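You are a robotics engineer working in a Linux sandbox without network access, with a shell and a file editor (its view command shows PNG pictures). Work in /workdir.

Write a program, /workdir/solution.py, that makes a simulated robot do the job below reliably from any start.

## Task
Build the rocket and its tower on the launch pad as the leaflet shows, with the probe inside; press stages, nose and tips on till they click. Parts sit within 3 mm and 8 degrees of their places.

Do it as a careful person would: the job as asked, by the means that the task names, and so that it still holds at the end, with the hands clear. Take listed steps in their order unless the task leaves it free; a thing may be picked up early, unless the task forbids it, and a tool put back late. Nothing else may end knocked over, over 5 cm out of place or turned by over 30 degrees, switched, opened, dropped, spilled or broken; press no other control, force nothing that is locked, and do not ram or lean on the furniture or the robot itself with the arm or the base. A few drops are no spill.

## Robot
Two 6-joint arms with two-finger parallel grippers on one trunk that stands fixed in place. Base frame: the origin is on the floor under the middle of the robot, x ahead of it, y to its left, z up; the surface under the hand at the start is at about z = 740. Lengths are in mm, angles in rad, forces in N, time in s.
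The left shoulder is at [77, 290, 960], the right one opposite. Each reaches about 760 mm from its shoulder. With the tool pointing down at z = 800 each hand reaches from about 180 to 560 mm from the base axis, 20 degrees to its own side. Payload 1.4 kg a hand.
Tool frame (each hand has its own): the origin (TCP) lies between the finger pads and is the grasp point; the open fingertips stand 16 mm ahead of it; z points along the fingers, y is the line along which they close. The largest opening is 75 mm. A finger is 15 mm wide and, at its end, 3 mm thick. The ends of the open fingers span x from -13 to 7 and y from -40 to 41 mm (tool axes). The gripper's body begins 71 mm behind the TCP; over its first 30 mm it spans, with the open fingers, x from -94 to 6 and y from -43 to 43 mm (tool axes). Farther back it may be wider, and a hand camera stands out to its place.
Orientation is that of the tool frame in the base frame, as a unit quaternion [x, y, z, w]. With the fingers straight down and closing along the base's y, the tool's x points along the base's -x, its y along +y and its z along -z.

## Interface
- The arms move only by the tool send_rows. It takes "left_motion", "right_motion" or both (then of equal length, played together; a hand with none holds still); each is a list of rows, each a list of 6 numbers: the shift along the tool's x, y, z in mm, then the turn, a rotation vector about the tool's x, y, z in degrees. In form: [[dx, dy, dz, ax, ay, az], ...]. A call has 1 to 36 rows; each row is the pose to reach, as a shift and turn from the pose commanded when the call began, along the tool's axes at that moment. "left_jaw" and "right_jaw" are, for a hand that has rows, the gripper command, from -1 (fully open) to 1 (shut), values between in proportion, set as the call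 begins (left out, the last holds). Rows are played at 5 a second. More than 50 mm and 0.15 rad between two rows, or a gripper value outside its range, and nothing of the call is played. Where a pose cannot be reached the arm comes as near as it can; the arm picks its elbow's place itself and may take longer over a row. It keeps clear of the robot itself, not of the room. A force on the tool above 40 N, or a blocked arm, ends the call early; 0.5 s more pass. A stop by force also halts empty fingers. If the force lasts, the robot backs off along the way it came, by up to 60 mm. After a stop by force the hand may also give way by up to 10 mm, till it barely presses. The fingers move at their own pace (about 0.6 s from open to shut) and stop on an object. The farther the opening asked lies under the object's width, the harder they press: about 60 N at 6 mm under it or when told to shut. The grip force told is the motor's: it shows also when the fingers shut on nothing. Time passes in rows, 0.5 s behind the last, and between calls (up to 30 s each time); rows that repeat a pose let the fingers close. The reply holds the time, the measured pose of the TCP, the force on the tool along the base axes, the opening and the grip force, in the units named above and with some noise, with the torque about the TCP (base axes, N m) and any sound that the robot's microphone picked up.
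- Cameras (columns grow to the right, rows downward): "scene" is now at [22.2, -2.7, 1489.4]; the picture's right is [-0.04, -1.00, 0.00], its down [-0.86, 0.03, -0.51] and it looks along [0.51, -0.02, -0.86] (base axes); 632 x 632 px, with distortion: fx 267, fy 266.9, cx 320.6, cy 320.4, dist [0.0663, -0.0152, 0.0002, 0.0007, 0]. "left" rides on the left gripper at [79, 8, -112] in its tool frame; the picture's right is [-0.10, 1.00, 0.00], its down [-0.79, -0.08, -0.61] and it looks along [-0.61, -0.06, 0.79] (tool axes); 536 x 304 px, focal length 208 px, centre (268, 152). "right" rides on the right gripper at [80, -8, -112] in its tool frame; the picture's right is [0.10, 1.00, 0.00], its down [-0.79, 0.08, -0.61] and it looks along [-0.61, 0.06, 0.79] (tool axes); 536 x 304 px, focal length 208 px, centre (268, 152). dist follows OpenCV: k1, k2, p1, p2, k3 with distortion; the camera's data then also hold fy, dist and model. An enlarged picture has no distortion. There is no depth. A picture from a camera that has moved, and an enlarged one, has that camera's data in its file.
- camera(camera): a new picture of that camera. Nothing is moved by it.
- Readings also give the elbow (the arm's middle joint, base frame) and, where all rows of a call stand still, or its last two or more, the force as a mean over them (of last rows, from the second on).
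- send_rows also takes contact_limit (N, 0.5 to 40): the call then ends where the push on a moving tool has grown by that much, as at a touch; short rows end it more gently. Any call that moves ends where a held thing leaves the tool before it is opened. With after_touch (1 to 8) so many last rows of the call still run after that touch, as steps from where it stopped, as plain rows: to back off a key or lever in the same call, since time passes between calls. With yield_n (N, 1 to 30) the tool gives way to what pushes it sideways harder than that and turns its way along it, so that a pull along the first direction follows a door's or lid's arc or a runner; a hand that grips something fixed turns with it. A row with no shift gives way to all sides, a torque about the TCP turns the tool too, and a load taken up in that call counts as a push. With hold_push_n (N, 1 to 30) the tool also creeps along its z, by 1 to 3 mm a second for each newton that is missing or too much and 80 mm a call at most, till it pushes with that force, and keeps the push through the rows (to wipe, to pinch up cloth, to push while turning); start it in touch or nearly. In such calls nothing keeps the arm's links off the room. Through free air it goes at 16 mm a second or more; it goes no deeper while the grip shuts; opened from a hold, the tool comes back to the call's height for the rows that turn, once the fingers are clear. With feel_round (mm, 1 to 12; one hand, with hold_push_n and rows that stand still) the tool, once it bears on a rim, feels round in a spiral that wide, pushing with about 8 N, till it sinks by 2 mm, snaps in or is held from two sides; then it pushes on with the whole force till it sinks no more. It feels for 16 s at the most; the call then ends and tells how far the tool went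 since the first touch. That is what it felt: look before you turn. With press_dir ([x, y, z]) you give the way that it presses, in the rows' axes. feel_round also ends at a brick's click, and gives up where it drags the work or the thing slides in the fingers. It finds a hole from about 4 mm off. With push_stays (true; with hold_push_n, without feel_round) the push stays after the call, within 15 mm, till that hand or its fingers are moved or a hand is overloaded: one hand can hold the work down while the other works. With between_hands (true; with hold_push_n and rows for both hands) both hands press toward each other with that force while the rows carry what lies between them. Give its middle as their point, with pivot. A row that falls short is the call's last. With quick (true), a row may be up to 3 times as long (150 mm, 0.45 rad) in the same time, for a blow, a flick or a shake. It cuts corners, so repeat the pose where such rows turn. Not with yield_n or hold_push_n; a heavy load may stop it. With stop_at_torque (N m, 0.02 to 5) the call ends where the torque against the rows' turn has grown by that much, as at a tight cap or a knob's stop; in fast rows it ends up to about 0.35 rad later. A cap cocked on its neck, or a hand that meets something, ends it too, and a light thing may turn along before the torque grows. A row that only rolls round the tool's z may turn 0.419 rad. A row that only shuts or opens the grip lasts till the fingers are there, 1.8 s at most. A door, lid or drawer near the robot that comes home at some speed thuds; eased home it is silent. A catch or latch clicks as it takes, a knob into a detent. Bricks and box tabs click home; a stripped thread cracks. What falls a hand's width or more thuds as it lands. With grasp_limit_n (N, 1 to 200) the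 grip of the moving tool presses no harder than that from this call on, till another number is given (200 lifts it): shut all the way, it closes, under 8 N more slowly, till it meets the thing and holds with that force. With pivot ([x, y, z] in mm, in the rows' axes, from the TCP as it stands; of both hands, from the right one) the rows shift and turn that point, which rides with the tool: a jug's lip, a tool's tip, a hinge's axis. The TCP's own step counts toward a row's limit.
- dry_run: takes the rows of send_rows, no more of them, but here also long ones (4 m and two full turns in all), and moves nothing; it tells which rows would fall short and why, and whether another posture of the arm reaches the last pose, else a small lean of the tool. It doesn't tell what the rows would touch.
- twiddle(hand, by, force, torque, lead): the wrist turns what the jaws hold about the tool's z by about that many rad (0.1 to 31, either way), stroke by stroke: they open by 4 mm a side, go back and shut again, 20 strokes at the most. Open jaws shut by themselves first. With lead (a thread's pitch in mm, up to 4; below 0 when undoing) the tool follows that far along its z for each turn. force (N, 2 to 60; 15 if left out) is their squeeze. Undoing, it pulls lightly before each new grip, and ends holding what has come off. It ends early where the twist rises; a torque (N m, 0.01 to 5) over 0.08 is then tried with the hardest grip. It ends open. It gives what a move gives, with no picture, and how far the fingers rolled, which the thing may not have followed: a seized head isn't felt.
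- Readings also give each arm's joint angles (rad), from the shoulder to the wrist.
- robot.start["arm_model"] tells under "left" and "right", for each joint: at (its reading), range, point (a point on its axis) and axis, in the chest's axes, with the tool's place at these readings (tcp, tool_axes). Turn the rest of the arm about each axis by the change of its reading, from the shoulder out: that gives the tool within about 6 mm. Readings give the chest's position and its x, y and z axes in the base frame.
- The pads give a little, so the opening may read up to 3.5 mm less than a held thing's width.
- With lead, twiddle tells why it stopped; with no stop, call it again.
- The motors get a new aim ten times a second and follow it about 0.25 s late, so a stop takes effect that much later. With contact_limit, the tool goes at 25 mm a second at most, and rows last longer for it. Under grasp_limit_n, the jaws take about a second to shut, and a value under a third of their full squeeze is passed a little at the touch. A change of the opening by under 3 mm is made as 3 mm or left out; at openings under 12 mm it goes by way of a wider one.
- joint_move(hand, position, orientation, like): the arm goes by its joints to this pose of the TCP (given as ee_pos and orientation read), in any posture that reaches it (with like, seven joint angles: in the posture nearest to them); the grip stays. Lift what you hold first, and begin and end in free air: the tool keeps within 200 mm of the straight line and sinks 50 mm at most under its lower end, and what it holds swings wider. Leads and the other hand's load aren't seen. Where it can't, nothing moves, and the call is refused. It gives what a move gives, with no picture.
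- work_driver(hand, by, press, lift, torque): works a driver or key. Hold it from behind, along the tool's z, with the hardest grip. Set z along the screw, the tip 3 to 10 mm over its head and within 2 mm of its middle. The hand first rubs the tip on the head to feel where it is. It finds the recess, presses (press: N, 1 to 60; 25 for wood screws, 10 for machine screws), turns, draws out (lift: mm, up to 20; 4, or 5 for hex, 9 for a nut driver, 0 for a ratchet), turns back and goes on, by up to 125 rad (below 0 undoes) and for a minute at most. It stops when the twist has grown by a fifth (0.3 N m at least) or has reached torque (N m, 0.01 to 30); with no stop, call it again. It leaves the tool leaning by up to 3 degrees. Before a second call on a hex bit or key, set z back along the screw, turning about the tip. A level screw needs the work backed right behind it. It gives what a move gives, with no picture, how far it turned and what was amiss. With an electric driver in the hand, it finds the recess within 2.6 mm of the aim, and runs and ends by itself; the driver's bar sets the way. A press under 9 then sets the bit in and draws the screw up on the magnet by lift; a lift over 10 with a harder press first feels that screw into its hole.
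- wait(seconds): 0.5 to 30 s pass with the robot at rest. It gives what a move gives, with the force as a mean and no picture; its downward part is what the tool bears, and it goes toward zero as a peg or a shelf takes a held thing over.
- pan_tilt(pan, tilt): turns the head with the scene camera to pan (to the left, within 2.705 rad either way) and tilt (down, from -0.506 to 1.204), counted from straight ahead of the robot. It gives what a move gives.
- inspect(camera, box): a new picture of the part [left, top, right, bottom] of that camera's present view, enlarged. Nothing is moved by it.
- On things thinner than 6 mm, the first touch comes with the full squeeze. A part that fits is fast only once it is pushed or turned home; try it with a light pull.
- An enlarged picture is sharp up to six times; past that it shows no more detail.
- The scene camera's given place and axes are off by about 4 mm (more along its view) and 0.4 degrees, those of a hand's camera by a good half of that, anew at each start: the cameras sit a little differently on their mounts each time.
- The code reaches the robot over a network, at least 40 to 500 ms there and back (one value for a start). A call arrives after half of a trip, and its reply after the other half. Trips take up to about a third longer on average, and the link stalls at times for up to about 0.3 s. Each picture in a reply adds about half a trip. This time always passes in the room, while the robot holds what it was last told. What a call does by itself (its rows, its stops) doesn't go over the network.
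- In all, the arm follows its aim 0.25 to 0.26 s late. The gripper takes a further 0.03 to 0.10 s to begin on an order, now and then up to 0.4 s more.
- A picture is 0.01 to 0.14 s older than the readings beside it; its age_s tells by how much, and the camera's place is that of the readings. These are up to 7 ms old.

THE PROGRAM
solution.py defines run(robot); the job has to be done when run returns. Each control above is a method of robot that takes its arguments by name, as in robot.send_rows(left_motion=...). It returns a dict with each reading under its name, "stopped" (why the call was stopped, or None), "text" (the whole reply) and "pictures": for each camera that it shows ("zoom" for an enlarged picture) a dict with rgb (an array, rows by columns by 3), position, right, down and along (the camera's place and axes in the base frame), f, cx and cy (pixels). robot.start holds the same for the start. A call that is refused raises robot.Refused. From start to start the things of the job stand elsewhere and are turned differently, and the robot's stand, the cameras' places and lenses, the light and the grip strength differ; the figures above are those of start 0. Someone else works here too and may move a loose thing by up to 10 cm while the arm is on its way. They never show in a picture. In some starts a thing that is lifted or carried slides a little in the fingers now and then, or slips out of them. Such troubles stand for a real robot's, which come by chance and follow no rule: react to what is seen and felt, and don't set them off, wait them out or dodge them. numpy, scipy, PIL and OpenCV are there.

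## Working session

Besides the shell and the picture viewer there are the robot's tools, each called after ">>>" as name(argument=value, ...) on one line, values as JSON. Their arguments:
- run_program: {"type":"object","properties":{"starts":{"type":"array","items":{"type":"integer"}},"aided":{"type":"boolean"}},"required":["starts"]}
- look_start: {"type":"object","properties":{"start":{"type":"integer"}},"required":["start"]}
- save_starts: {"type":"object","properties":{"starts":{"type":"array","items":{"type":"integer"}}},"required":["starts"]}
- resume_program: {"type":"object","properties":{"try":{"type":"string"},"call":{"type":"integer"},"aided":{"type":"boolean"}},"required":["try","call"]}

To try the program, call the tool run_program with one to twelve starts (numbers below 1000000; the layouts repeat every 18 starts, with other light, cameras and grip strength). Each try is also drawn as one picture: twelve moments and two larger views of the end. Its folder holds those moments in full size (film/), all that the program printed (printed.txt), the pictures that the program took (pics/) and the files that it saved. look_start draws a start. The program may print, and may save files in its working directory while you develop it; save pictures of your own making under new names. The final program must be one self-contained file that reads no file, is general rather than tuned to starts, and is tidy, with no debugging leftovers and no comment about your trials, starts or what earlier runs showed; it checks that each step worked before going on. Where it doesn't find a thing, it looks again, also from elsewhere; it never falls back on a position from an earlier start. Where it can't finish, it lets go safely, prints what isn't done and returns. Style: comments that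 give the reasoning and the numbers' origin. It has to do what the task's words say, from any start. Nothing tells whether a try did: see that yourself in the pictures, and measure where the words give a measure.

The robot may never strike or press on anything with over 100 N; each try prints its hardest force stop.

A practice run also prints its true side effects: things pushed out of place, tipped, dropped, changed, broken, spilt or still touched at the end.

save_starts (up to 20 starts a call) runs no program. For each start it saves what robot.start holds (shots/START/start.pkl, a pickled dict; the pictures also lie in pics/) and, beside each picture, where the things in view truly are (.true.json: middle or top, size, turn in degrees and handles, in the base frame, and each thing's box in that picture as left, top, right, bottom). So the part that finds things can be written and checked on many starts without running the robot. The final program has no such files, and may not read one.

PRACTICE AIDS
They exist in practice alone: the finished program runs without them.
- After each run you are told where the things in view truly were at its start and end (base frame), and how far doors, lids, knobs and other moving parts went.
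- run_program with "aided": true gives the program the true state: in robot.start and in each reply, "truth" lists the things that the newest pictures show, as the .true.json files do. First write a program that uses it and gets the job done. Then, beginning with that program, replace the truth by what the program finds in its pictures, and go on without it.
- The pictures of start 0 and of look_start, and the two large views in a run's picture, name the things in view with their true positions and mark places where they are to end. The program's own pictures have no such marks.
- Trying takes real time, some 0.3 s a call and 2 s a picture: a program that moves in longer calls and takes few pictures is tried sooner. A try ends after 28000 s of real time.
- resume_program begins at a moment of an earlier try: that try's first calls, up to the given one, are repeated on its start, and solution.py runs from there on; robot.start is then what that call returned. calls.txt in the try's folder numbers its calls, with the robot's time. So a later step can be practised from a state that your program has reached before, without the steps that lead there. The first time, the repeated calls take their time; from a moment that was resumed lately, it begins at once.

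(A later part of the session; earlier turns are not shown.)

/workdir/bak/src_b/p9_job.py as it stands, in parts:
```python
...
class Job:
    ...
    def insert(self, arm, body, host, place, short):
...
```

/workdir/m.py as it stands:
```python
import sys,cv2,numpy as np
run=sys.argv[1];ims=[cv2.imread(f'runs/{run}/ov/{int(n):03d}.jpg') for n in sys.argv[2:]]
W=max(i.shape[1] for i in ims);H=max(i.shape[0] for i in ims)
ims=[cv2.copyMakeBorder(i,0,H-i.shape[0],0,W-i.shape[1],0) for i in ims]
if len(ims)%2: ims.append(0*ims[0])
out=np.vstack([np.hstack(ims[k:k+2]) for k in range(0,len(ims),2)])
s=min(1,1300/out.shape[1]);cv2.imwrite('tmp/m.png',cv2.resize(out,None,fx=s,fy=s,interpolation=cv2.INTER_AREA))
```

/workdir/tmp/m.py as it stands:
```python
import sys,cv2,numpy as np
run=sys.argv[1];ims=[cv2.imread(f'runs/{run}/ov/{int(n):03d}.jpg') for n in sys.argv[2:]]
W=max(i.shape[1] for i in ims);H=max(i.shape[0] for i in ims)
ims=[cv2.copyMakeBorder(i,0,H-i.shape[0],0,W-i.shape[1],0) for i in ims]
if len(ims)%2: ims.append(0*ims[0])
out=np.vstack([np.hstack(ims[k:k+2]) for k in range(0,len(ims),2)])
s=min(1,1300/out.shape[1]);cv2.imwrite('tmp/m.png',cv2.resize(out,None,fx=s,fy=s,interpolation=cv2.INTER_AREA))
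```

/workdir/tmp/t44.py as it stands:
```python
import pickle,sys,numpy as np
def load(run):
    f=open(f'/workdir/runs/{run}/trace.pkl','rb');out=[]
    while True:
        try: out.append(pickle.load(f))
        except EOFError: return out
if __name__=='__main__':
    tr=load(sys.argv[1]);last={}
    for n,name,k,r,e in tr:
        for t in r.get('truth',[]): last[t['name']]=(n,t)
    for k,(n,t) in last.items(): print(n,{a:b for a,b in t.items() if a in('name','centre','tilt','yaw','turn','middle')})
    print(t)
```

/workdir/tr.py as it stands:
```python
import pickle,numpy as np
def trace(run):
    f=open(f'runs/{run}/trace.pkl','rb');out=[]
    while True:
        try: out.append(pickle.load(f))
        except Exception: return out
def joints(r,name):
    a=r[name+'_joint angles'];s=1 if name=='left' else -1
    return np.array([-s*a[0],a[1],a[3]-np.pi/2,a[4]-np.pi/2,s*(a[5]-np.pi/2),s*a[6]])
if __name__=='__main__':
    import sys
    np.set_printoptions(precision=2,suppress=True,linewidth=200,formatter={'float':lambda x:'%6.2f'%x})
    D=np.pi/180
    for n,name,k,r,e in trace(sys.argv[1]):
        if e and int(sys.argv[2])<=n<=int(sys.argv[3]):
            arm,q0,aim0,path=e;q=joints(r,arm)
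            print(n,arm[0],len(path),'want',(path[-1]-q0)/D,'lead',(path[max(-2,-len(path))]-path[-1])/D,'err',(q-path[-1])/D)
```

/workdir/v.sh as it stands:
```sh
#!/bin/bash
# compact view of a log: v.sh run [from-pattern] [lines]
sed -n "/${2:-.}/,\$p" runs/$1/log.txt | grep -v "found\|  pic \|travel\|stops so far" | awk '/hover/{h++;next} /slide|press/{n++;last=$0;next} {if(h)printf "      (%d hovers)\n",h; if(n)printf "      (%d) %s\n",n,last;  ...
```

```bash
cd /workdir && ./v.sh 029_start41 "== step 18 deliver" 40; for s in 38 47 49 53; do echo; echo $s; ./v.sh 029_start$s "== step 18 deliver" 42; done
```

```text
== step 18 deliver tower left cost 0.91 lean 51 at [561. -36. 844.] seat short 0 t 1386 call 660
 (9 hovers)
 landed [ 0.23 0.54 12.34] [ 0.7 0.24 -0.51] F [0.9, -0.6, 0.6]
 (4) slide 6 [-1.28 -0.8 0.64] [ 0.84 0.54 -0.94] F [-2.1, 1.9, 7.4]
 slid [ 0.93 -0.14 1.12] [ 0.51 0.39 -0.61] F [-1.7, 2.0, 1.6]
 left [0.06 0.07 0.19] [0.14 0.19 0.11] F [-0.6, -0.1, -0.8]
== step 19 pick tower arm right cost 24.91 lean 38 at [ 467. -323. 761.] seat short 0 t 1447 call 683
== step 19 deliver tower arm right cost 24.12 lean 37 at [562. -37. 914.] seat short 0 t 1464 call 693
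 (6 hovers)
 landed [-0.39 -0.08 12.82] [-0.54 0.45 -0.6 ] F [0.2, 0.8, 0.3]
 (3) slide 6 [-0.83 1.09 -0.35] [-0.48 0.78 -0.31] F [0.4, -1.1, 4.7]
 slid [-0.15 -0.4 -0.09] [-0.29 0.5 -0.51] F [2.8, 1.3, 3.1]
 left [-0.16 -0.2 1.14] [-0.15 3.68 -0.33] F [-0.6, 0.8, 0.9]
== step 19 pick tower arm left cost 7.95 lean 66 at [576. -38. 909.] seat short 0 t 1507 call 712
 slid tower arm 0.49 0.72 [ 0.37 -2.48 0.58 -2.63 0.4 -0.99]
== step 19 deliver tower arm left cost 28.27 lean 68 at [578. -37. 909.] seat short 0 t 1532 call 723
 (11 hovers)
 landed [ 0.41 0.26 13.58] [-0.06 0.98 -0.39] F [1.3, 0.0, 1.3]
 (3) slide 8 [ 2.22 -3.93 12.3 ] [-1.36 -0.76 -0.88] F [-0.2, 0.6, 9.0]
 !! stopped in row 7 (left hand): the arm was blocked; the commanded pose is now the measured one
 (1) slide 11 [ 6.89 -6.43 14.32] [-3.45 -2.68 -0.51] F [-0.5, -0.2, 1.5]
 slid [ 4.6 -0.48 14.94] [-5.06 -3.79 -0.39] F [1.4, -1.2, 1.0]
 (5 hovers)
 landed [ 1.09 0.16 13.59] [-0.16 0.15 -0.06] F [0.0, -0.1, 0.6]
 (3) slide 8 [ 2.39 -2.85 12.2 ] [-1.15 -1.24 -0.34] F [0.2, 0.3, 8.1]
 !! stopped in row 7 (left hand): the arm was blocked; the commanded pose is now the measured one
 (1) slide 11 [ 7.1 -4.11 14.36] [-2.98 -3.01 0.26] F [0.2, -0.2, 1.1]
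 slid [ 8.37 -2.78 14.82] [-2.94 -2.75 0.4 ] F [-0.1, 1.2, 1.7]
 (5 hovers)
 landed [-1.02 -0.39 13.75] [-0.14 0.2 -0.51] F [-0.7, -0.3, 0.4]
 (3) slide 8 [ 0.72 -3.42 12.36] [-1.18 -1.23 -0.85] F [0.3, 0.7, 9.0]
 !! stopped in row 7 (left hand): the arm was blocked; the commanded pose is now the measured one
 (1) slide 11 [ 4.62 -5.15 14.24] [-2.77 -3.01 -0.47] F [0.3, -0.2, 0.2]
 slid [ 5.07 -5.49 14.97] [-2.77 -3.01 -0.51] F [0.9, -0.3, 1.1]
!! SETBACK the tower arm does not go in
!! SETBACK the tower arm has been laid down unseen
end 1720

38
== step 18 deliver tower left cost 0.34 lean 36 at [550. 69. 862.] seat short 0 t 1523 call 714
 (10 hovers)
 landed [ 0.46 0.39 11.56] [ 0.3 0.13 -0.06] F [-1.7, 0.0, 0.0]
 (2) slide 4 [ 0.18 -0.28 0. ] [ 0.17 -0.01 -0.19] F [1.6, -0.4, 2.0]
 slid [ 1.22 -0.2 0.54] [ 0.06 -0.12 -0.03] F [-0.1, -0.1, -0.5]
 left [-0.05 -0.04 0.03] [-0.02 0.04 0.38] F [-0.9, 0.5, -0.5]
== step 19 pick tower arm right cost 12.3 lean 30 at [ 494. -195. 761.] table short 0.0 t 1577 call 736
== step 19 deliver tower arm right cost 11.51 lean 30 at [409. 130. 762.] table short 0.0 t 1597 call 746
 put down [ 0.28 0.38 -0.03 -2.86 -0.46 1.18] [-0.4, -1.4, 1.7]
== step 19 pick tower arm left cost 4.8 lean 53 at [410. 190. 759.] seat short 0 t 1612 call 755
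 !! stopped in row 5 (left hand): the held thing left the tool; the commanded pose is now the measured one
!! SETBACK the tower arm has slipped out
!! SETBACK the tower arm is not in the hand
== step 19 pick tower arm left cost 5.14 lean 53 at [418. 151. 759.] seat short 0 t 1653 call 782
== step 19 deliver tower arm left cost 2.29 lean 52 at [557. 30. 911.] seat short 0 t 1666 call 791
 (18 hovers)
 landed [-0.28 -1.98 12.95] [-0.78 0.12 -1.49] F [-1.4, 0.7, -0.5]
 (2) slide 4 [ 0.45 1.29 -0.16] [-0.5 0.22 -1.44] F [3.2, -0.9, 5.6]
 slid [-0.24 -0.66 0.61] [ 0.15 0.2 -1.44] F [2.3, -0.4, 3.6]
 left [-0.19 -0.23 1.23] [ 0.36 3.79 -1.18] F [1.1, 0.1, 1.3]
end 1739

47
== step 18 deliver tower left cost 0.65 lean 44 at [557. 58. 843.] seat short 0 t 1774 call 785
 (4 hovers)
 landed [ 0.16 -0.45 12.61] [-0.01 0.39 0.1 ] F [-1.5, 1.2, 0.2]
 (5) slide 8 [ 0.2 -0.62 0.48] [ 0.21 0.58 -0.02] F [-2.9, 1.4, 8.7]
 slid [ 1.76 -0.86 1.28] [-0.03 0.34 0.15] F [-0.3, 0.0, 2.3]
 left [ 0.01 -0.24 0.35] [ 0.09 -0.02 0.53] F [1.4, -0.8, -0.1]
== step 19 pick tower arm right cost 38.29 lean 37 at [ 634. -215. 761.] table short 0.0 t 1838 call 804
 lifted False [ 0. 0. 0. -0. -0. -0.] 12.8
== step 19 deliver tower arm right cost 33.96 lean 37 at [392. 120. 762.] table short 0.0 t 1859 call 816
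 slid tower arm 0.47 0.74 [ -0.48 0.69 30.09 6.66 -26.12 1.3 ]
 slid tower arm 0.7 0.87 [ 0.24 -0.95 -0.04 2.68 -0.03 -1.51]
 put down [-0. -0.45 -0.6 3.77 -0.28 0.91] [1.4, 1.4, 0.9]
== step 19 pick tower arm left cost 24.44 lean 38 at [349. 99. 761.] seat short 0 t 1881 call 826
== step 19 deliver tower arm left cost 23.63 lean 36 at [558. 58. 914.] seat short 0 t 1899 call 836
 (14 hovers)
 landed [ 0.37 0.72 12.45] [0.97 0.71 0.37] F [-1.4, -0.4, -0.5]
 (3) slide 6 [-1.37 0.05 0.47] [1.11 1.27 0.12] F [-1.9, 0.5, 4.5]
 slid [-3.1 0.58 1.28] [0.66 0.32 0.06] F [-0.2, -0.4, 1.2]
 left [-0.17 0.2 2.06] [-0.18 3.84 -0.37] F [-2.9, 0.7, -0.9]
== step 19 pick tower arm left cost 9.13 lean 73 at [569. 58. 909.] seat short 0 t 1954 call 863
 lifted False [ 0. -0. 0. -0. 0. 0.] 21.2
!! SETBACK the tower arm has been laid down unseen
== step 19 pick tower arm left cost 29.11 lean 45 at [551. 223. 760.] seat short 0 t 2001 call 884
== step 19 deliver tower arm left cost 28.41 lean 39 at [569. 57. 912.] seat short 0 t 2016 call 894
 (8 hovers)
 landed [-0.62 -0.27 10.44] [-0.22 1.32 0.49] F [-1.0, 1.0, -0.2]
 (3) slide 6 [-2.19 -0.01 0.6 ] [-0.28 1.44 0.26] F [-0.1, 0.7, 5.6]
 slid [-1.53 0.16 0.5 ] [-0.46 1.41 0.46] F [-2.4, 1.6, 1.5]
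 left [-0.01 0.14 2.06] [ 0.33 4.19 -0.23] F [1.7, -0.8, 1.0]
== step 19 pick tower arm left cost 7.67 lean 66 at [613. 57. 903.] seat short 0 t 2065 call 915
== step 19 deliver tower arm left cost 5.84 lean 75 at [575. 22. 907.] seat short 0 t 2078 call 924
!! SETBACK the left arm did not get where it was sent
== step 19 deliver tower arm left cost 7.62 lean 74 at [565. 19. 907.] seat short 0 t 2104 call 933
 (10 hovers)
 landed [ 0.06 0.06 15.37] [-0.39 -0.14 -1.09] F [-1.3, 1.4, -0.2]
 (1) slide 4 [-1.47 -0.63 0.51] [-1.79 1.16 -0.4 ] F [0.3, -0.1, 1.2]
 slid [-2.39 -0.43 0.33] [-1.79 1.22 -0.2 ] F [3.0, -0.3, 1.6]
 slid tower arm 0.56 0.92 [ 0.51 1.08 -0.61 -0.4 -0.49 0.31]
 left [-0.59 -0.31 0.76] [ 0.5 4.4 -0.45] F [-0.1, 0.9, 0.0]
end 2149

49
== step 18 deliver tower left cost 0.81 lean 51 at [549. 125. 843.] seat short 0 t 1547 call 735
 (4 hovers)
 landed [ 0.05 0.2 11.96] [ 0.28 0.09 -0.2 ] F [-1.0, 0.0, -0.7]
 (2) slide 4 [-0.08 0.31 0.46] [ 0.39 0.4 -0.24] F [2.3, -0.1, 1.7]
 slid [0.45 0.12 1.34] [ 0.32 0.31 -0.27] F [-0.8, 0.4, 0.7]
 left [-0.05 -0.02 0.38] [-0.14 0.13 0.24] F [-0.5, 0.0, -0.6]
== step 19 pick tower arm right cost 12.36 lean 37 at [588. -80. 761.] table short 0.0 t 1595 call 752
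== step 19 deliver tower arm right cost 11.23 lean 38 at [ 363. -111. 760.] table short 0.0 t 1614 call 762
 put down [-0.22 0.22 -0.03 -0.6 -0.33 1.28] [-1.4, 0.5, 2.4]
== step 19 pick tower arm left cost 4.14 lean 53 at [359. -96. 759.] seat short 0 t 1631 call 772
== step 19 deliver tower arm left cost 1.67 lean 52 at [557. 87. 912.] seat short 0 t 1646 call 783
 (18 hovers)
 landed [-0.26 -1.77 3.02] [-1.95 -0.41 0.39] F [-6.9, 0.9, -1.5]
 (1) slide 4 [1.56 2.3 0.23] [-0.91 -0.56 0.29] F [5.0, 0.2, 6.1]
 slid [ 0.27 -0.29 1.14] [-0.22 -0.79 0.33] F [-6.3, -0.1, -1.0]
 left [-0.16 -0. 1.81] [0.05 4.36 0.04] F [-0.8, 0.7, -1.5]
end 1709

53
== step 18 deliver tower left cost 0.28 lean 29 at [553. 120. 863.] seat short 0 t 1860 call 749
 (4 hovers)
 landed [ 0.32 0.01 11.03] [ 0.16 0.6 -0.12] F [-2.3, 1.4, 0.3]
 (2) slide 4 [ 0.37 0.21 -0.22] [ 0.26 0.75 -0.07] F [-0.3, 0.8, 3.3]
 slid [ 0.81 -0.14 0.57] [ 0.17 0.68 -0.1 ] F [-2.7, 1.2, 1.7]
 left [-0.04 -0.17 -0.12] [-0. 0.08 -0.3 ] F [-0.1, 0.4, 0.1]
== step 19 pick tower arm right cost 11.75 lean 22 at [ 533. -118. 761.] table short 0.0 t 1917 call 765
== step 19 deliver tower arm right cost 10.95 lean 23 at [ 362. -168. 761.] table short 0.0 t 1938 call 775
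 put down [-0.16 -0.14 -0.16 -0.78 0.72 1.15] [0.1, 0.2, 4.4]
== step 19 pick tower arm left cost 4.17 lean 53 at [ 360. -156. 759.] seat short 0 t 1956 call 785
== step 19 deliver tower arm left cost 1.87 lean 53 at [560. 81. 913.] seat short 0 t 1975 call 796
 slid tower arm 0.69 0.89 [ 0.04 -1.43 -0.18 0.99 0.1 -0.52]
 (13 hovers)
 landed [ 0.15 -0.79 8.22] [-0.72 -0.5 -0.36] F [-5.0, 1.0, -1.5]
 (1) slide 4 [ 2.71 0.22 -0.28] [-0.61 -0.77 -0.54] F [6.3, -0.4, 6.8]
 slid [ 0.71 -0.43 0.29] [-0.34 -0.97 -0.4 ] F [-4.1, 0.6, 2.0]
 slid tower arm 0.49 0.8 [ 0.25 2.51 0.01 1.68 -0.27 1.98]
 left [-0.03 0. 2.5 ] [ 0.12 4.74 -0. ] F [3.7, -0.4, 1.2]
== step 19 pick tower arm left cost 3.74 lean 54 at [560. 78. 909.] seat short 0 t 2033 call 821
== step 19 deliver tower arm left cost 1.89 lean 59 at [560. 78. 909.] seat short 0 t 2042 call 829
 (1) slide 8 [ 1.35 -0.83 -0.6 ] [-0.22 3.81 -0.28] F [3.2, -0.6, 8.9]
 slid [-0.46 -0.4 1.66] [ 0.16 2.6 -0.3 ] F [4.9, 0.1, 4.3]
 left [-0.1 0. 1.63] [0.06 3.81 0.13] F [-4.1, 0.1, -1.3]
end 2074
```

```bash
cd /workdir && cat tj.py; python3 tj.py 029_start36 663 690 | cut -c1-230; sed -n 880,920p runs/029_start36/log.txt | cut -c1-200
```

```text
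import sys;sys.path.insert(0,'/workdir')
from tr import *
np.set_printoptions(precision=2,suppress=True,linewidth=200,formatter={'float':lambda x:'%5.1f'%x})
D=np.pi/180
for n,name,k,r,e in trace(sys.argv[1]):
    if e and int(sys.argv[2])<=n<=int(sys.argv[3]):
        arm,q0,aim0,path=e;q=joints(r,arm)
        print(n,len(path),'q',q/D,'want',(path[-1]-q0)/D,'lead',(path[max(-2,-len(path))]-path[-1])/D,'err',(q-path[-1])/D)
664 31 q [-17.3  66.3 -42.8 -55.0  -3.7 -103.3] want [ 22.7  14.7  10.7 -18.8  -3.0 -101.4] lead [  0.0   1.7   0.8  -1.3  -0.8  -0.8] err [ -0.4   0.2  -0.2   0.1  -0.2  -0.3]
666 6 q [-16.8  68.3 -41.4 -64.2  -4.0 -103.3] want [  0.4   3.7   3.2  -6.8  -0.1   0.2] lead [  0.1   1.6   0.9  -1.3  -0.8   0.7] err [  0.0  -1.8  -1.8  -2.4  -0.2  -0.2]
668 8 q [-16.7  65.1 -46.0 -56.1  -4.0 -103.3] want [  0.3  -2.9  -5.8   8.7   0.0  -0.0] lead [ -0.3  -2.3  -1.5   1.3   0.0   0.0] err [ -0.1  -0.2   1.2  -0.3  -0.1   0.1]
670 16 q [-14.6  68.9 -48.8 -48.8 -12.3 -105.7] want [  2.2   3.5  -2.8   7.1  -8.3  -2.2] lead [  0.1   1.6   0.9  -1.3  -0.8  -0.7] err [ -0.2   0.4  -0.1   0.2  -0.1  -0.1]
673 22 q [-24.4  67.4 -36.6 -68.6  21.8 -102.3] want [ -9.7  -1.4  11.9 -19.6  34.0   3.1] lead [ -0.3   1.5   0.9  -1.5   0.7   0.7] err [ -0.1  -0.1   0.3  -0.2   0.0   0.4]
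675 6 q [-24.0  71.6 -38.6 -74.9  23.8 -102.8] want [  0.5   5.8  -0.7  -4.7   0.1  -0.1] lead [  0.0   1.5  -1.7  -1.4   0.0  -0.7] err [ -0.2  -1.5  -1.3  -1.5   1.9  -0.4]
677 8 q [-23.9  66.6 -41.3 -67.8  24.1 -102.9] want [  0.3  -4.8  -2.1   6.9   0.0  -0.0] lead [ -0.3  -2.3  -1.7   1.4   0.0   0.0] err [ -0.1  -0.2  -0.5   0.2  -0.0   0.0]
679 36 q [-19.7  56.5 -56.4 -41.4  25.0  25.1] want [  4.6 -11.6 -15.4  27.6   1.7 129.7] lead [ -0.1   0.1  -0.0  -0.1  -0.0  -4.0] err [ -0.4   1.4   0.2  -1.3  -0.7  -1.7]
680 23 q [-18.0  63.4 -35.2 -70.0  25.4  71.6] want [  2.1   7.4  20.5 -28.2   0.4  46.5] lead [  0.0   1.5   0.8  -1.4   0.6   0.6] err [ -0.4  -0.4   0.7  -0.4   0.0   0.1]
683 7 q [-17.3  70.3 -38.6 -75.0  21.2  65.9] want [  1.1   7.1  -3.2  -4.9  -4.2  -5.8] lead [  0.1   1.7  -1.5  -1.3  -0.7  -0.7] err [ -0.5  -0.2  -0.1  -0.1  -0.0   0.1]
685 9 q [-17.6  66.0 -42.1 -67.1  21.2  66.0] want [ -0.4  -4.4  -2.9   7.3  -0.0   0.0] lead [ -0.2  -2.2  -1.5   1.4   0.0   0.0] err [  0.1   0.1  -0.6   0.7   0.0   0.1]
687 36 q [ 69.2  -8.9   8.5 -14.4  -0.3  -0.6] want [ 86.7 -75.8  51.3  51.8 -21.9 -66.7] lead [  0.0   0.0   0.0   0.0   0.0   0.0] err [  0.1   0.8  -0.7   0.9   0.4   0.1]
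688 1 q [ 69.1  -8.9   8.5 -14.5  -0.2  -0.6] want [ -0.2   0.3   0.1   0.0   0.3   0.6] lead [  0.0   0.0   0.0   0.0   0.0   0.0] err [  0.1  -0.3  -0.1  -0.2  -0.2  -0.6]
    slid [ 0.5  -0.38  0.41] [ 0.23  0.88 -1.58] F [-0.2, 0.2, 1.9]
      pic 187 uppek:240/0.86/0.9 probe:107/0.79/0.4
      pic err probe [3.47 0.5  0.19] tilt 0.37 0
    left [0.05 0.03 0.36] [-0.36  0.1   0.02] F [1.9, -1.7, 1.0]
== step 17 pick nose left cost 22.9 lean -3 at [687. 147. 769.] table short 0.0 t 1305 call 663
    travel 31 [ 44  58  53  62  78  97 113 120 129 139 128 117  92  77  55  15]
      pic orient 142 0.84 [ 0.02 -0.08 -0.16 -1.01 -0.58 -0.17]
      pic 188 nosee:144/0.94/0.7
!! SETBACK the left arm did not get where it was sent
      pic 189 nosee:89/0.14/0.1
== step 17 pick nose left cost 26.2 lean 5 at [687. 149. 769.] table short 0.0 t 1318 call 669
    travel 20 [53 58 78 94 93 94 96 92 69 34]
      pic orient 137 0.11 [ 0.   -0.   -0.   -0.03 -0.02 -0.02]
      pic 190 nosee:136/0.12/0.2
    slid nose 0.06 0.97 [-0.2   8.8   2.51 -4.7   8.9   2.57]
      pic 191 nosee:256/0.97/2.2
      pic err nose [ 3.7   2.68 -0.58] tilt 113.8 114
== step 17 pick nose left cost 18.4 lean -28 at [692. 139. 770.] seat short 0 t 1327 call 672
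    travel 26 [28 67 93 96 92 89 89 90 95 84 72 68 32]
      pic orient 141 0.98 [ 0.02  0.   -0.02 -0.08 -0.11 -0.07]
      pic 192 nosee:144/0.99/0.1
!! SETBACK the left arm did not get where it was sent
      pic 193 nosee:52/0.26/0.2
== step 17 pick nose left cost 21.98 lean 36 at [692. 138. 770.] table short 0.0 t 1339 call 678
    travel 37 [ 56  57  68  89  94  99 106 113 120 126 124 119 113 109 107  74  72  52  12]
      pic orient 88 0.14 [-0.   -0.02 -0.02 -0.15  0.05 -0.05]
      pic 194 nosee:89/0.16/0.9
    slid nose 0.1 0.94 [ 5.79 -0.1   1.6  -0.94 10.25  0.54]
      pic 195 nosee:173/0.94/1.5
      pic err nose [3.94 2.28 0.37] tilt 114.07 114
      pic 196 nosee:155/0.08/1.2
      pic err nose [-8.06  7.28  0.37] tilt 114.07 104
!! SETBACK the nose is not between the fingers
      pic 197 nosee:89/0.09/0.2
    travel 79 [ 47  64  70  79  83  92 111 135 157 168 170 174 174 174 174 174 174 174 174 174 174 174 174 174 174 174 174 174 174 174 174 174 174 174 174 174 174 174 164 128]
  found nose [729.71 139.11 764.9 ] -0.25 was [711.31 146.22 769.99]
      pic 198 rackk:254/0.80/1.1 nosee:76/0.81/0.2 tower:131/0.96/1.0 towem:228/0.67/0.8
      pic err tower arm [2.49 2.41 0.27] tilt 0.0 0
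!! SETBACK no way is found to fit the nose
!! SETBACK no way is found to fit the nose
!! SETBACK no way is found to fit the nose
```

```bash
cd /workdir && cat src/p2_kinematics.py
```

```text
# ---------------------------------------------------------------------------
# The arm: robot.start["arm_model"] in closed form. The joints q are the heading, three pitch
# joints, the wrist's roll and its twist; poses are in the frame of the first joint.
# ---------------------------------------------------------------------------

Q_MIN = np.array([-2.0, -1.5, -1.25, -3.1, -1.53, -2.05])   # the elbow stays 5 degrees from straight
Q_MAX = np.array([2.0, 2.05, 1.48, -0.075, 1.53, 2.05])
AXES = (2, 1, 1, 1, 0, 2)
LINKS = np.array([(20, 0, 0), (0, 0, 264), (245, 0, 60), (0, 0, -74), (0, 0, 0), (-44, 0, -166.3)], float)
FULL_OPENING = 75.0
TOOL_DOWN = np.diag([-1.0, 1.0, -1.0, 1.0])
PINCH = np.array([0.5, 0.0, 9.0])       # the middle of the fingers' last 15 mm, in the tool frame


def joint_frames(q):
    """For joints (..., 6): the frames (..., 7, 4, 4) of the six joints and of the tool."""
    q = np.asarray(q, float)
    frames = np.empty(q.shape[:-1] + (7, 4, 4))
    T = np.broadcast_to(np.eye(4), q.shape[:-1] + (4, 4)).copy()
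    for k, axis in enumerate(AXES):
        i, j = (axis + 1) % 3, (axis + 2) % 3
        c, s = np.cos(q[..., k, None]), np.sin(q[..., k, None])
        T[..., i], T[..., j] = c * T[..., i] + s * T[..., j], c * T[..., j] - s * T[..., i]
        frames[..., k, :, :] = T
        T[..., :3, 3] += T[..., :3, :3] @ LINKS[k]
    frames[..., 6, :, :] = T @ TOOL_DOWN
    return frames


def forward(q):
    return joint_frames(q)[..., 6, :, :]


def backward(T):
    """Joints for tool poses (..., 4, 4), elbow up; NaN where the arm is too short."""
    R = T[..., :3, :3] * np.diag(TOOL_DOWN)[:3]
    wrist = T[..., :3, 3] - R @ LINKS[5]
    heading = np.arctan2(wrist[..., 1], wrist[..., 0])
    c, s = np.cos(heading)[..., None], np.sin(heading)[..., None]
    ahead, aside = c * R[..., 0, :] + s * R[..., 1, :], c * R[..., 1, :] - s * R[..., 0, :]
    pitch = np.arctan2(ahead[..., 2], R[..., 2, 2])
    x = np.hypot(wrist[..., 0], wrist[..., 1]) - LINKS[0, 0] - LINKS[3, 2] * np.sin(pitch)
    z = wrist[..., 2] - LINKS[3, 2] * np.cos(pitch)
    upper, fore = np.linalg.norm(LINKS[1:3], axis=1)
    with np.errstate(invalid='ignore'):
        bend = np.arccos((x * x + z * z - upper ** 2 - fore ** 2) / (2 * upper * fore))
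    shoulder = np.arctan2(x, z) - np.arctan2(fore * np.sin(bend), upper + fore * np.cos(bend))
    elbow = bend - np.arctan2(LINKS[2, 0], LINKS[2, 2])
    return np.stack([heading, shoulder, elbow, pitch - shoulder - elbow,
                     -np.arcsin(np.clip(aside[..., 2], -1, 1)), np.arctan2(aside[..., 0], aside[..., 1])], -1)


def screws(q):
    """The twist (6 x 6, one column a joint) that each joint gives the tool."""
    frames = joint_frames(q)
    axes = frames[range(6), :3, AXES]
    return np.vstack([axes.T, np.cross(frames[:6, :3, 3], axes).T])


def gravity_torques(q):
    """About what each joint carries (N m), with half a kilogram to a kilogram and a half a link."""
    frames = joint_frames(q)
    places = frames[:, :3, 3]
    centres = np.vstack([(places[:4] + places[1:5]) / 2, places[4], apply(frames[6], (-40, 0, -100))])
    weights = 9.81 * np.array([0, 1.5, 1.0, 0.5, 0.4, 0.75])
    loads = np.c_[-centres[:, 1], centres[:, 0], np.zeros((6, 3)), -np.ones(6)] * weights[:, None]
    return (screws(q).T * np.cumsum(loads[::-1], 0)[::-1]).sum(1) / 1000


def finger_back(z):
    """A finger is a wedge: straight at x = 7 on the camera's side, slanting on the other."""
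    return np.interp(z, (-51, -39, 16), (-94, -60, -6))


def finger_thickness(z):
    return np.interp(z, (-60, 16), (27, 3))


def finger_balls():
    """Balls (x, y from the inner face, z, radius) that fill a finger."""
    balls = []
    for z, n in ((14.5, 3), (9, 4), (3, 4), (-4, 4), (-12, 4), (-21, 4), (-31, 4), (-43, 4), (-57, 5)):
        r = finger_thickness(z) / 2
        balls += [(x, r, z, r) for x in np.linspace(7.5 - 0.8 * r, finger_back(z) + 0.8 * r, n)]
    return np.array(balls)


FINGER_BALLS = finger_balls()
# The gripper's plate and motors, and the camera on its stalk (tool frame).
HAND_BALLS = np.array([(x, y, -80, 17) for x in (-4, -28, -52, -76) for y in (-30, 0, 30)]
                      + [(-46, 0, z, 34) for z in (-108, -138, -166)] + [(-70, 0, -98, 22)]
                      + [(x, 0, -115, 10) for x in (8, 26, 44, 62)] + [(83, 0, -120, 15)]
                      + [(x, y, z, 3) for x, z in ((99, -121), (88, -107)) for y in (-16, 0, 16)], float)
# Balls along the links: (joint frame, x, y, z, radius).
LINK_BALLS = np.array([(3, 0, 0, 0, 48), (3, 0, 0, -45, 42), (3, 45, 0, -74, 38), (3, 80, 0, -74, 38)]
                      + [(2, x, 0, 60, 42) for x in (0, 50, 100, 150, 200)]
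                      + [(1, 0, 0, z, 46) for z in (0, 60, 120, 180, 264)], float)


def hand_balls(tool, opening):
    """Centres (n, m, 3) and radii (m) of the balls that fill the hand at n tool poses."""
    local = np.zeros((len(tool), 2, len(FINGER_BALLS), 3)) + FINGER_BALLS[:, :3]
    local[..., 1] = (local[..., 1] + np.reshape(opening, (-1, 1, 1)) / 2) * [[1], [-1]]
    local = np.concatenate([local.reshape(len(tool), -1, 3), np.tile(HAND_BALLS[:, :3], (len(tool), 1, 1))], 1)
    return (local @ tool[:, :3, :3].transpose(0, 2, 1) + tool[:, None, :3, 3],
            np.r_[FINGER_BALLS[:, 3], FINGER_BALLS[:, 3], HAND_BALLS[:, 3]])


def link_balls(shoulder, q):
    frames = (shoulder @ joint_frames(q))[:, LINK_BALLS[:, 0].astype(int)]
    return np.einsum('nmij,mj->nmi', frames[..., :3, :3], LINK_BALLS[:, 1:4]) + frames[..., :3, 3], LINK_BALLS[:, 4]


FINGER_SHAPES = [Shape([Block([(x, side * y, z) for z in (16, -50) for x in (7.3, finger_back(max(z, -39)))
                               for y in (0, finger_thickness(z))], RUBBER),
                        box((-94, 8), (0, side * 28), (-66, -44), UNKNOWN)]) for side in (1, -1)]
PALM_SHAPE = Shape([box((-94, 13), (-75, 75), (-90, -58), UNKNOWN)])
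```

```bash
cd /workdir && grep "== step" runs/029_start36/log.txt | grep -v deliver | cut -c1-110; python3 - <<'EOF'
import sys;sys.path.insert(0,'/workdir/tmp')
from t44 import load
tr=load('029_start36')
for n,name,k,r,e in tr:
    if 663<=n<=686:
        print(n,name,r.get('left_ee_pos'),r.get('left_contact_force'),r.get('left_gripper_width'),[(t['centre'],t['yaw'],t['tilt']) for t in r.get('truth',[]) if 'nose' in t['name']])
EOF
python3 m.py 029_start36 188 189 192 193
```

```text
== step 0 pick tower left cost 6.54 lean 30 at [558. 151. 833.] table short 0.0 t 117 call 29
== step 0 pick booster right cost 7.31 lean 45 at [638. -52. 803.] table short 0.0 t 144 call 47
== step 0 pick tower arm right cost 17.75 lean 45 at [655.  -2. 760.] table short 0.0 t 175 call 66
== step 0 pick tail left cost 0.75 lean 30 at [322. 271. 786.] seat short 0 t 206 call 89
== step 1 pick fin right cost 2.13 lean 23 at [373. -54. 776.] seat short 0 t 263 call 128
== step 2 pick fin right cost 2.6 lean 23 at [382. -19. 776.] seat short 0 t 322 call 166
== step 3 pick fin right cost 2.54 lean 0 at [367. -90. 777.] seat short 0 t 378 call 203
== step 4 pick fin left cost 7.47 lean 15 at [382.  19. 778.] table short 0.0 t 425 call 236
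== step 4 pick fin right cost 0.54 lean 37 at [299. 182. 769.] seat short 0 t 452 call 255
== step 5 pick booster right cost 0.44 lean 30 at [ 466. -239.  804.] seat short 0 t 507 call 291
== step 6 pick booster right cost 0.91 lean 23 at [ 396. -326.  805.] seat short 0 t 547 call 320
== step 7 pick booster left cost 0.18 lean 30 at [ 347. -145.  804.] seat short 0 t 587 call 345
== step 8 pick booster right cost 0.29 lean 23 at [ 364. -245.  805.] seat short 0 t 642 call 378
== step 9 pick tip right cost 2.59 lean 30 at [ 529. -337.  761.] seat short 0 t 690 call 408
== step 10 pick tip right cost 2.14 lean 23 at [ 454. -477.  761.] seat short 0 t 773 call 440
== step 11 pick tip right cost 1.84 lean 23 at [ 448. -381.  761.] seat short 0 t 851 call 472
== step 12 pick tip right cost 1.86 lean 30 at [ 628. -215.  761.] seat short 0 t 939 call 503
== step 13 pick lower tank left cost 3.29 lean 38 at [480. 418. 779.] seat short 0 t 1027 call 536
== step 14 pick collar right cost 2.14 lean 30 at [440.  98. 761.] seat short 0 t 1108 call 572
== step 15 pick upper tank right cost 1.63 lean 23 at [343.  85. 764.] seat short 0 t 1187 call 605
== step 16 pick probe left cost 1.84 lean 38 at [570. 194. 767.] seat short 0 t 1261 call 637
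== step 17 pick nose left cost 22.9 lean -3 at [687. 147. 769.] table short 0.0 t 1305 call 663
== step 17 pick nose left cost 26.2 lean 5 at [687. 149. 769.] table short 0.0 t 1318 call 669
== step 17 pick nose left cost 18.4 lean -28 at [692. 139. 770.] seat short 0 t 1327 call 672
== step 17 pick nose left cost 21.98 lean 36 at [692. 138. 770.] table short 0.0 t 1339 call 678
663 inspect None None None [([682.0, 130.0, 758.0], -60.0, 104)]
664 send_rows [686.1, 138.7, 821.2] [-5.3, 2.0, -0.4] 47.6 [([682.0, 130.0, 758.0], -60.0, 104)]
665 camera None None None [([682.0, 130.0, 758.0], -60.0, 104)]
666 send_rows [706.7, 137.7, 812.8] [-0.2, -1.1, 4.1] 47.2 [([693.0, 130.0, 760.0], -25.0, 90)]
667 joint_move [707.7, 137.4, 814.7] [0.4, -0.8, 1.4] 47.2 [([694.0, 130.0, 760.0], -25.0, 90)]
668 send_rows [705.5, 139.2, 859.4] [2.5, -0.6, 0.0] 47.6 [([689.0, 124.0, 758.0], -45.0, 114)]
669 camera None None None [([689.0, 124.0, 758.0], -45.0, 114)]
670 send_rows [686.1, 143.1, 817.4] [0.3, -0.1, -1.0] 47.6 [([689.0, 124.0, 758.0], -45.0, 114)]
671 camera None None None [([689.0, 124.0, 758.0], -45.0, 114)]
672 inspect None None None [([689.0, 124.0, 758.0], -45.0, 114)]
673 send_rows [687.1, 127.6, 825.3] [0.5, 0.0, -0.3] 47.6 [([689.0, 124.0, 758.0], -45.0, 114)]
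674 camera None None None [([689.0, 124.0, 758.0], -45.0, 114)]
675 send_rows [702.2, 130.5, 811.7] [1.2, -1.1, 3.6] 47.2 [([701.0, 126.0, 760.0], -29.0, 90)]
676 joint_move [702.6, 130.7, 813.2] [-0.5, -0.2, 2.0] 47.2 [([701.0, 126.0, 760.0], -29.0, 90)]
677 send_rows [704.5, 131.3, 867.6] [5.3, -2.3, 0.4] 47.6 [([695.0, 121.0, 758.0], -38.0, 114)]
678 camera None None None [([695.0, 121.0, 758.0], -38.0, 114)]
679 send_rows [650.9, 144.5, 964.3] [7.3, -3.7, 1.9] 47.6 [([695.0, 121.0, 758.0], -38.0, 114)]
680 send_rows [689.6, 131.0, 825.1] [-2.2, 1.5, 0.1] 47.6 [([695.0, 121.0, 758.0], -38.0, 114)]
681 camera None None None [([695.0, 121.0, 758.0], -38.0, 114)]
682 inspect None None None [([695.0, 121.0, 758.0], -38.0, 114)]
683 send_rows [699.3, 124.9, 782.0] [-2.0, -0.1, 0.2] 47.6 [([707.0, 116.0, 758.0], -37.0, 104)]
684 inspect None None None [([707.0, 116.0, 758.0], -37.0, 104)]
685 send_rows [699.1, 121.4, 833.1] [4.8, -1.6, -0.6] 47.6 [([707.0, 116.0, 758.0], -37.0, 104)]
686 camera None None None [([707.0, 116.0, 758.0], -37.0, 104)]
```

View /workdir/tmp/m.png

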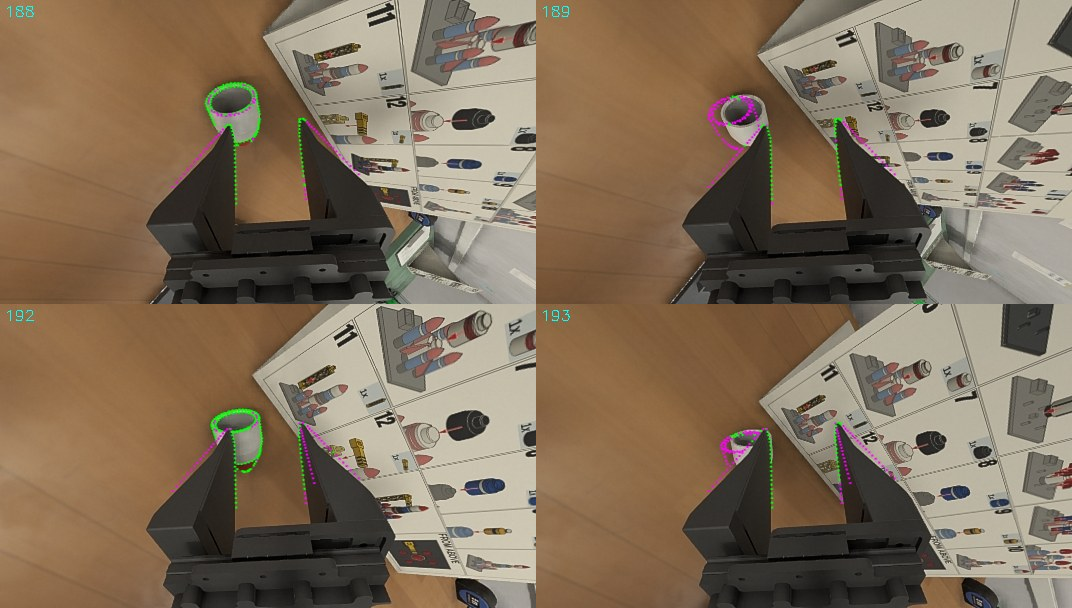

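```bash
cd /workdir && python3 - <<'EOF'
import sys;sys.path.insert(0,'/workdir/tmp')
from t44 import load
tr=load('029_start41')
last=None
for n,name,k,r,e in tr:
    if 700<=n<=775:
        s=[(t['centre'],t['yaw'],t['tilt']) for t in r.get('truth',[]) if 'tower' in t['name']]
        if s!=last: print(n,name[:4],r.get('left_ee_pos'),s)
        last=s
EOF
python3 tj.py 029_start41 722 742 | cut -c1-60; grep -n "pic [0-9]" runs/029_start41/log.txt | tail -32 | head -14 | cut -c1-200
```

```text
700 send [148.7, 526.7, 1038.6] [([560.0, -29.0, 830.0], -90.0, 0), ([588.0, -28.0, 916.0], 0.0, 1)]
701 send [148.7, 526.7, 1038.6] [([560.0, -29.0, 830.0], -90.0, 0), ([588.0, -29.0, 916.0], -1.0, 1)]
703 send [148.7, 526.7, 1038.6] [([560.0, -29.0, 830.0], -90.0, 0), ([588.0, -29.0, 911.0], -1.0, 1)]
704 send [148.7, 526.7, 1038.6] [([558.0, -30.0, 830.0], -90.0, 2), ([583.0, -31.0, 900.0], 0.0, 3)]
705 send [148.7, 526.7, 1038.6] [([559.0, -29.0, 830.0], -90.0, 1), ([585.0, -29.0, 899.0], 0.0, 2)]
706 send [148.7, 526.7, 1038.6] [([560.0, -28.0, 830.0], -90.0, 1), ([588.0, -28.0, 899.0], -1.0, 1)]
710 send [148.6, 526.6, 1038.6] [([566.0, -29.0, 831.0], -90.0, 5), ([600.0, -29.0, 896.0], 0.0, 9)]
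721 send [576.0, -23.9, 900.9] [([566.0, -29.0, 831.0], -90.0, 5), ([600.0, -30.0, 896.0], 0.0, 9)]
722 send [574.0, -26.0, 921.9] [([560.0, -29.0, 830.0], -90.0, 0), ([599.0, -30.0, 917.0], 0.0, 10)]
723 insp None [([561.0, -29.0, 830.0], -90.0, 1), ([599.0, -30.0, 917.0], 0.0, 10)]
724 send [578.5, -24.4, 934.2] [([560.0, -29.0, 830.0], -90.0, 0), ([602.0, -31.0, 931.0], -1.0, 8)]
727 send [566.7, -23.6, 913.4] [([560.0, -29.0, 830.0], -90.0, 0), ([593.0, -27.0, 913.0], 0.0, 5)]
728 send [566.9, -24.1, 915.3] [([560.0, -29.0, 830.0], -90.0, 0), ([593.0, -27.0, 915.0], 0.0, 4)]
729 send [566.5, -24.8, 915.2] [([560.0, -29.0, 830.0], -90.0, 0), ([592.0, -28.0, 915.0], -1.0, 4)]
730 send [567.6, -26.3, 917.6] [([560.0, -29.0, 830.0], -90.0, 0), ([593.0, -30.0, 918.0], -1.0, 4)]
731 send [565.9, -25.1, 914.7] [([560.0, -29.0, 830.0], -90.0, 0), ([592.0, -29.0, 914.0], -1.0, 5)]
732 send [567.0, -26.0, 916.8] [([560.0, -29.0, 830.0], -90.0, 0), ([593.0, -29.0, 916.0], -1.0, 4)]
734 send [565.5, -25.4, 915.1] [([560.0, -29.0, 830.0], -90.0, 0), ([591.0, -29.0, 914.0], -1.0, 5)]
735 send [566.0, -26.8, 915.9] [([560.0, -29.0, 830.0], -90.0, 0), ([592.0, -31.0, 915.0], -1.0, 5)]
736 send [566.0, -26.1, 916.0] [([560.0, -29.0, 830.0], -90.0, 0), ([592.0, -30.0, 916.0], -1.0, 5)]
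738 send [565.8, -25.8, 911.1] [([560.0, -29.0, 830.0], -90.0, 0), ([591.0, -29.0, 911.0], -1.0, 5)]
739 send [566.0, -25.5, 910.2] [([560.0, -29.0, 830.0], -90.0, 0), ([592.0, -30.0, 911.0], -1.0, 5)]
740 send [566.8, -27.3, 909.6] [([561.0, -30.0, 830.0], -90.0, 1), ([593.0, -31.0, 911.0], -1.0, 4)]
741 send [568.2, -29.0, 909.2] [([562.0, -31.0, 830.0], -90.0, 1), ([594.0, -32.0, 912.0], -1.0, 3)]
742 send [572.4, -31.9, 910.2] [([563.0, -32.0, 831.0], -90.0, 3), ([598.0, -35.0, 914.0], -1.0, 4)]
746 send [570.4, -28.7, 918.4] [([560.0, -29.0, 830.0], -90.0, 0), ([596.0, -31.0, 917.0], 0.0, 5)]
748 send [570.8, -29.1, 917.4] [([560.0, -29.0, 830.0], -90.0, 0), ([597.0, -32.0, 916.0], 0.0, 5)]
749 send [571.2, -29.5, 917.7] [([560.0, -29.0, 830.0], -90.0, 0), ([597.0, -32.0, 917.0], 0.0, 5)]
751 send [571.0, -29.5, 911.7] [([560.0, -29.0, 830.0], -90.0, 0), ([597.0, -32.0, 910.0], 0.0, 5)]
752 send [571.0, -28.9, 910.9] [([560.0, -29.0, 830.0], -90.0, 0), ([597.0, -33.0, 910.0], 0.0, 5)]
753 send [571.2, -30.1, 910.2] [([561.0, -30.0, 830.0], -90.0, 0), ([598.0, -33.0, 911.0], 0.0, 5)]
754 send [572.6, -31.7, 909.6] [([561.0, -30.0, 830.0], -90.0, 1), ([599.0, -35.0, 911.0], 0.0, 4)]
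755 send [576.9, -33.5, 910.8] [([563.0, -31.0, 830.0], -90.0, 3), ([602.0, -37.0, 913.0], 0.0, 2)]
756 join [577.1, -33.3, 911.4] [([563.0, -31.0, 831.0], -90.0, 3), ([602.0, -37.0, 913.0], 0.0, 2)]
759 send [568.4, -30.1, 920.9] [([560.0, -29.0, 830.0], -90.0, 0), ([594.0, -33.0, 920.0], 0.0, 5)]
761 send [566.9, -31.6, 918.2] [([560.0, -29.0, 830.0], -90.0, 0), ([593.0, -35.0, 917.0], -1.0, 5)]
762 send [567.4, -32.3, 919.4] [([560.0, -29.0, 830.0], -90.0, 0), ([593.0, -36.0, 918.0], -1.0, 5)]
764 send [567.1, -32.3, 912.1] [([560.0, -29.0, 830.0], -90.0, 0), ([593.0, -35.0, 911.0], -1.0, 5)]
765 send [567.6, -31.3, 911.3] [([560.0, -29.0, 830.0], -90.0, 0), ([593.0, -36.0, 911.0], -1.0, 5)]
766 send [568.2, -31.7, 910.6] [([561.0, -30.0, 830.0], -90.0, 0), ([593.0, -36.0, 911.0], -1.0, 5)]
767 send [569.7, -33.8, 910.0] [([562.0, -31.0, 830.0], -90.0, 1), ([596.0, -38.0, 912.0], -1.0, 4)]
768 send [573.0, -36.0, 911.0] [([563.0, -31.0, 830.0], -90.0, 3), ([598.0, -40.0, 913.0], -1.0, 2)]
769 join [573.4, -35.8, 911.5] [([563.0, -31.0, 831.0], -90.0, 3), ([598.0, -40.0, 913.0], -1.0, 2)]
772 send [569.7, -31.4, 933.2] [([560.0, -29.0, 830.0], -90.0, 0), ([596.0, -35.0, 932.0], 0.0, 4)]
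773 send [571.4, -28.2, 983.6] [([560.0, -29.0, 830.0], -90.0, 0), ([595.0, -35.0, 982.0], 0.0, 4)]
775 send [568.0, 128.7, 865.1] [([560.0, -29.0, 830.0], -90.0, 0), ([574.0, 121.0, 834.0], -18.0, 54)]
722 5 q [-41.0  44.9 -15.0 -85.5  37.7  18.3] want [ -0.4  -
724 12 q [-40.5  43.7 -14.5 -87.1  37.0  16.9] want [  0.8  
727 6 q [-41.9  42.8  -4.9 -99.4  39.7  15.1] want [ -1.8  -
728 4 q [-41.9  42.6  -5.0 -99.4  39.7  15.1] want [ -0.2  -
729 3 q [-41.9  42.6  -5.0 -99.4  39.5  15.4] want [ -0.2  -
730 3 q [-41.9  42.5  -4.9 -100.0  39.3  15.4] want [ -0.2  
731 3 q [-41.9  42.5  -4.9 -99.0  39.3  15.8] want [ -0.2   
732 3 q [-41.9  42.6  -4.9 -99.7  39.3  15.5] want [ -0.2   
734 3 q [-41.9  42.5  -4.9 -99.0  39.1  15.5] want [ -0.2  -
735 3 q [-41.9  42.5  -4.9 -99.3  38.8  15.5] want [ -0.2   
736 3 q [-42.0  42.5  -4.9 -99.3  39.2  15.5] want [ -0.2   
738 4 q [-42.0  42.9  -4.9 -99.3  39.2  15.5] want [ -0.2   
739 8 q [-41.9  43.0  -4.6 -99.8  39.0  15.3] want [ -0.0   
740 5 q [-42.0  43.1  -3.9 -101.7  39.0  15.2] want [ -0.1  
741 5 q [-42.0  43.4  -3.5 -103.5  38.9  15.2] want [ -0.1  
742 7 q [-41.9  44.0  -2.9 -107.2  39.1  15.6] want [ -0.1  
927:      pic 200 padd:25/1.00/0.6 finn:23/0.57/0.3 finn:27/0.81/0.3 taill:34/0.90/0.3 boosr:69/0.96/0.4 boosr:47/0.94/0.3 boosr:58/0.93/0.4 tipp:36/1.00/0.2 tipp:41/0.98/0.4 tipp:41/0.98/0.1 lowek:14
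930:      pic 201 padd:25/0.96/0.2 finn:16/1.00/0.3 finn:18/0.89/0.2 finn:29/0.89/0.2 taill:33/0.89/0.1 boosr:67/0.96/0.2 boosr:46/0.91/0.2 boosr:40/0.90/0.2 tipp:36/1.00/0.1 tipp:32/1.00/0.3 tipp:41/
934:      pic 202 padd:37/0.99/0.7 finn:16/0.75/0.3 finn:28/0.87/0.3 finn:37/0.51/0.2 taill:51/0.91/0.1 boosr:69/0.97/0.2 boosr:56/0.91/0.2 boosr:37/0.92/0.1 tipp:39/1.00/0.2 tipp:28/0.82/0.3 tipp:41/
944:      pic 203 padd:32/1.00/0.5 finn:15/0.53/0.2 finn:34/0.47/0.3 finn:38/0.57/0.2 taill:50/0.85/0.2 boosr:69/0.96/0.3 boosr:55/0.89/0.4 boosr:35/0.91/0.3 tipp:39/0.96/0.2 tipp:26/0.88/0.2 tipp:41/
953:      pic 204 padd:72/0.94/0.5 finn:53/0.60/0.2 finn:39/0.48/0.1 taill:60/0.88/0.4 boosr:70/0.90/0.2 boosr:71/0.85/0.1 boosr:35/0.97/0.2 tipp:80/0.94/0.3 tipp:26/0.81/0.1 tipp:41/0.93/0.1 lowek:14
956:      pic 205 tower:268/0.90/0.4
963:      pic 206 padd:84/0.51/0.6 finn:39/0.55/0.0 finn:50/0.60/0.4 taill:58/0.67/0.2 boosr:76/0.79/0.2 boosr:39/0.92/0.2 boosr:88/0.90/0.3 tipp:20/0.89/0.1 lowek:39/0.90/0.2 towem:210/0.87/0.6
965:      pic 207 towem:349/0.68/0.6
968:      pic 208 towem:329/0.75/0.3
974:      pic 209 boosr:38/0.90/0.2 tipp:26/1.00/0.2 lowek:49/0.92/0.2 collr:55/1.00/0.3 uppek:97/0.96/0.6 nosee:92/0.86/0.3 tower:182/0.97/0.2 towem:188/0.89/0.2
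977:      pic 210 tipp:27/0.89/0.2 lowek:26/0.85/0.0 collr:45/0.98/0.1 uppek:100/0.98/0.2 nosee:66/0.97/0.2 tower:248/0.98/0.3 towem:334/0.90/0.4
981:      pic 211 tipp:47/0.98/0.2 lowek:23/0.61/0.2 collr:39/0.85/0.3 uppek:74/0.97/0.1 nosee:33/0.88/0.2 tower:230/0.98/0.2 towem:322/0.92/0.2
988:      pic 212 tipp:46/1.00/0.1 lowek:26/0.77/0.2 collr:39/0.79/0.2 uppek:72/0.96/0.2 nosee:30/0.87/0.1 tower:205/0.96/0.4 towem:322/0.93/0.3
996:      pic 213 tipp:37/0.31/0.4 lowek:16/0.81/0.7 collr:22/0.41/0.2 tower:167/0.90/0.3 towem:313/0.88/0.4
```

```bash
cd /workdir && sed -n 950,985p runs/029_start41/log.txt | cut -c1-150 | grep -v "pic 2\|travel"; python3 m.py 029_start41 205 207 208 211
```

```text
    slide 4 [-0.9  -0.28  0.84] [ 0.75  0.49 -0.79] F [0.0, -0.7, 4.6]
    slide 6 [-1.28 -0.8   0.64] [ 0.84  0.54 -0.94] F [-2.1, 1.9, 7.4]
      pic orient 722 0.88 [ 0.02 -0.07  0.11 -0.18  0.2  -0.43]
      pic err tower [ 9.24 -8.43  0.5 ] tilt 0.64 0
    slid [ 0.93 -0.14  1.12] [ 0.51  0.39 -0.61] F [-1.7, 2.0, 1.6]
      pic err tower [ 9.1  -7.7  -0.42] tilt 0.23 0
    left [0.06 0.07 0.19] [0.14 0.19 0.11] F [-0.6, -0.1, -0.8]
== step 19 pick tower arm right cost 24.91 lean 38 at [ 467. -323.  761.] seat short 0 t 1447 call 683
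      pic orient 714 0.83 [-0.06 -0.06 -0.03 -0.24  0.09  0.29]
      pic err tower arm [ 5.05 -7.18  0.22] tilt 0.0 0
      pic err tower arm [ 5.01 -7.16  0.22] tilt 0.0 0
  gripped 21.0 after 0 [ 0.09 -0.34 -0.06  2.15 -0.24 -0.44]
      pic err tower arm [ 5.28 -8.11 -0.03] tilt 0.66 0
  lifted True [-0.09 -0.29 -0.09 -0.11 -0.08  0.08] 21.0
== step 19 deliver tower arm right cost 24.12 lean 37 at [562. -37. 914.] seat short 0 t 1464 call 693
      pic orient 544 0.95 [-0.02 -0.    0.02  0.14  0.12 -0.17]
      pic err tower arm [ 9.05 -8.23  0.51] tilt 0.59 1
      pic orient 512 0.97 [ 0.01  0.01 -0.02 -0.02 -0.05  0.  ]
      pic err tower arm [ 9.2  -8.38  0.39] tilt 0.57 1
    hover [ 0.36 -0.56 -0.11  1.16 -1.78] 6.76 False
      pic orient 447 0.94 [ 0.04  0.   -0.02 -0.02 -0.13 -0.06]
      pic err tower arm [ 9.66 -7.55  0.48] tilt 0.19 1
    hover [ 0.36 -0.52 -0.18  1.02 -1.97] 6.98 True
    hover [ 0.66 -0.4   0.18  0.52 -0.18] -0.04 False
    hover [ 0.62 -0.33  0.22  0.36 -0.47] 3.5 False
```

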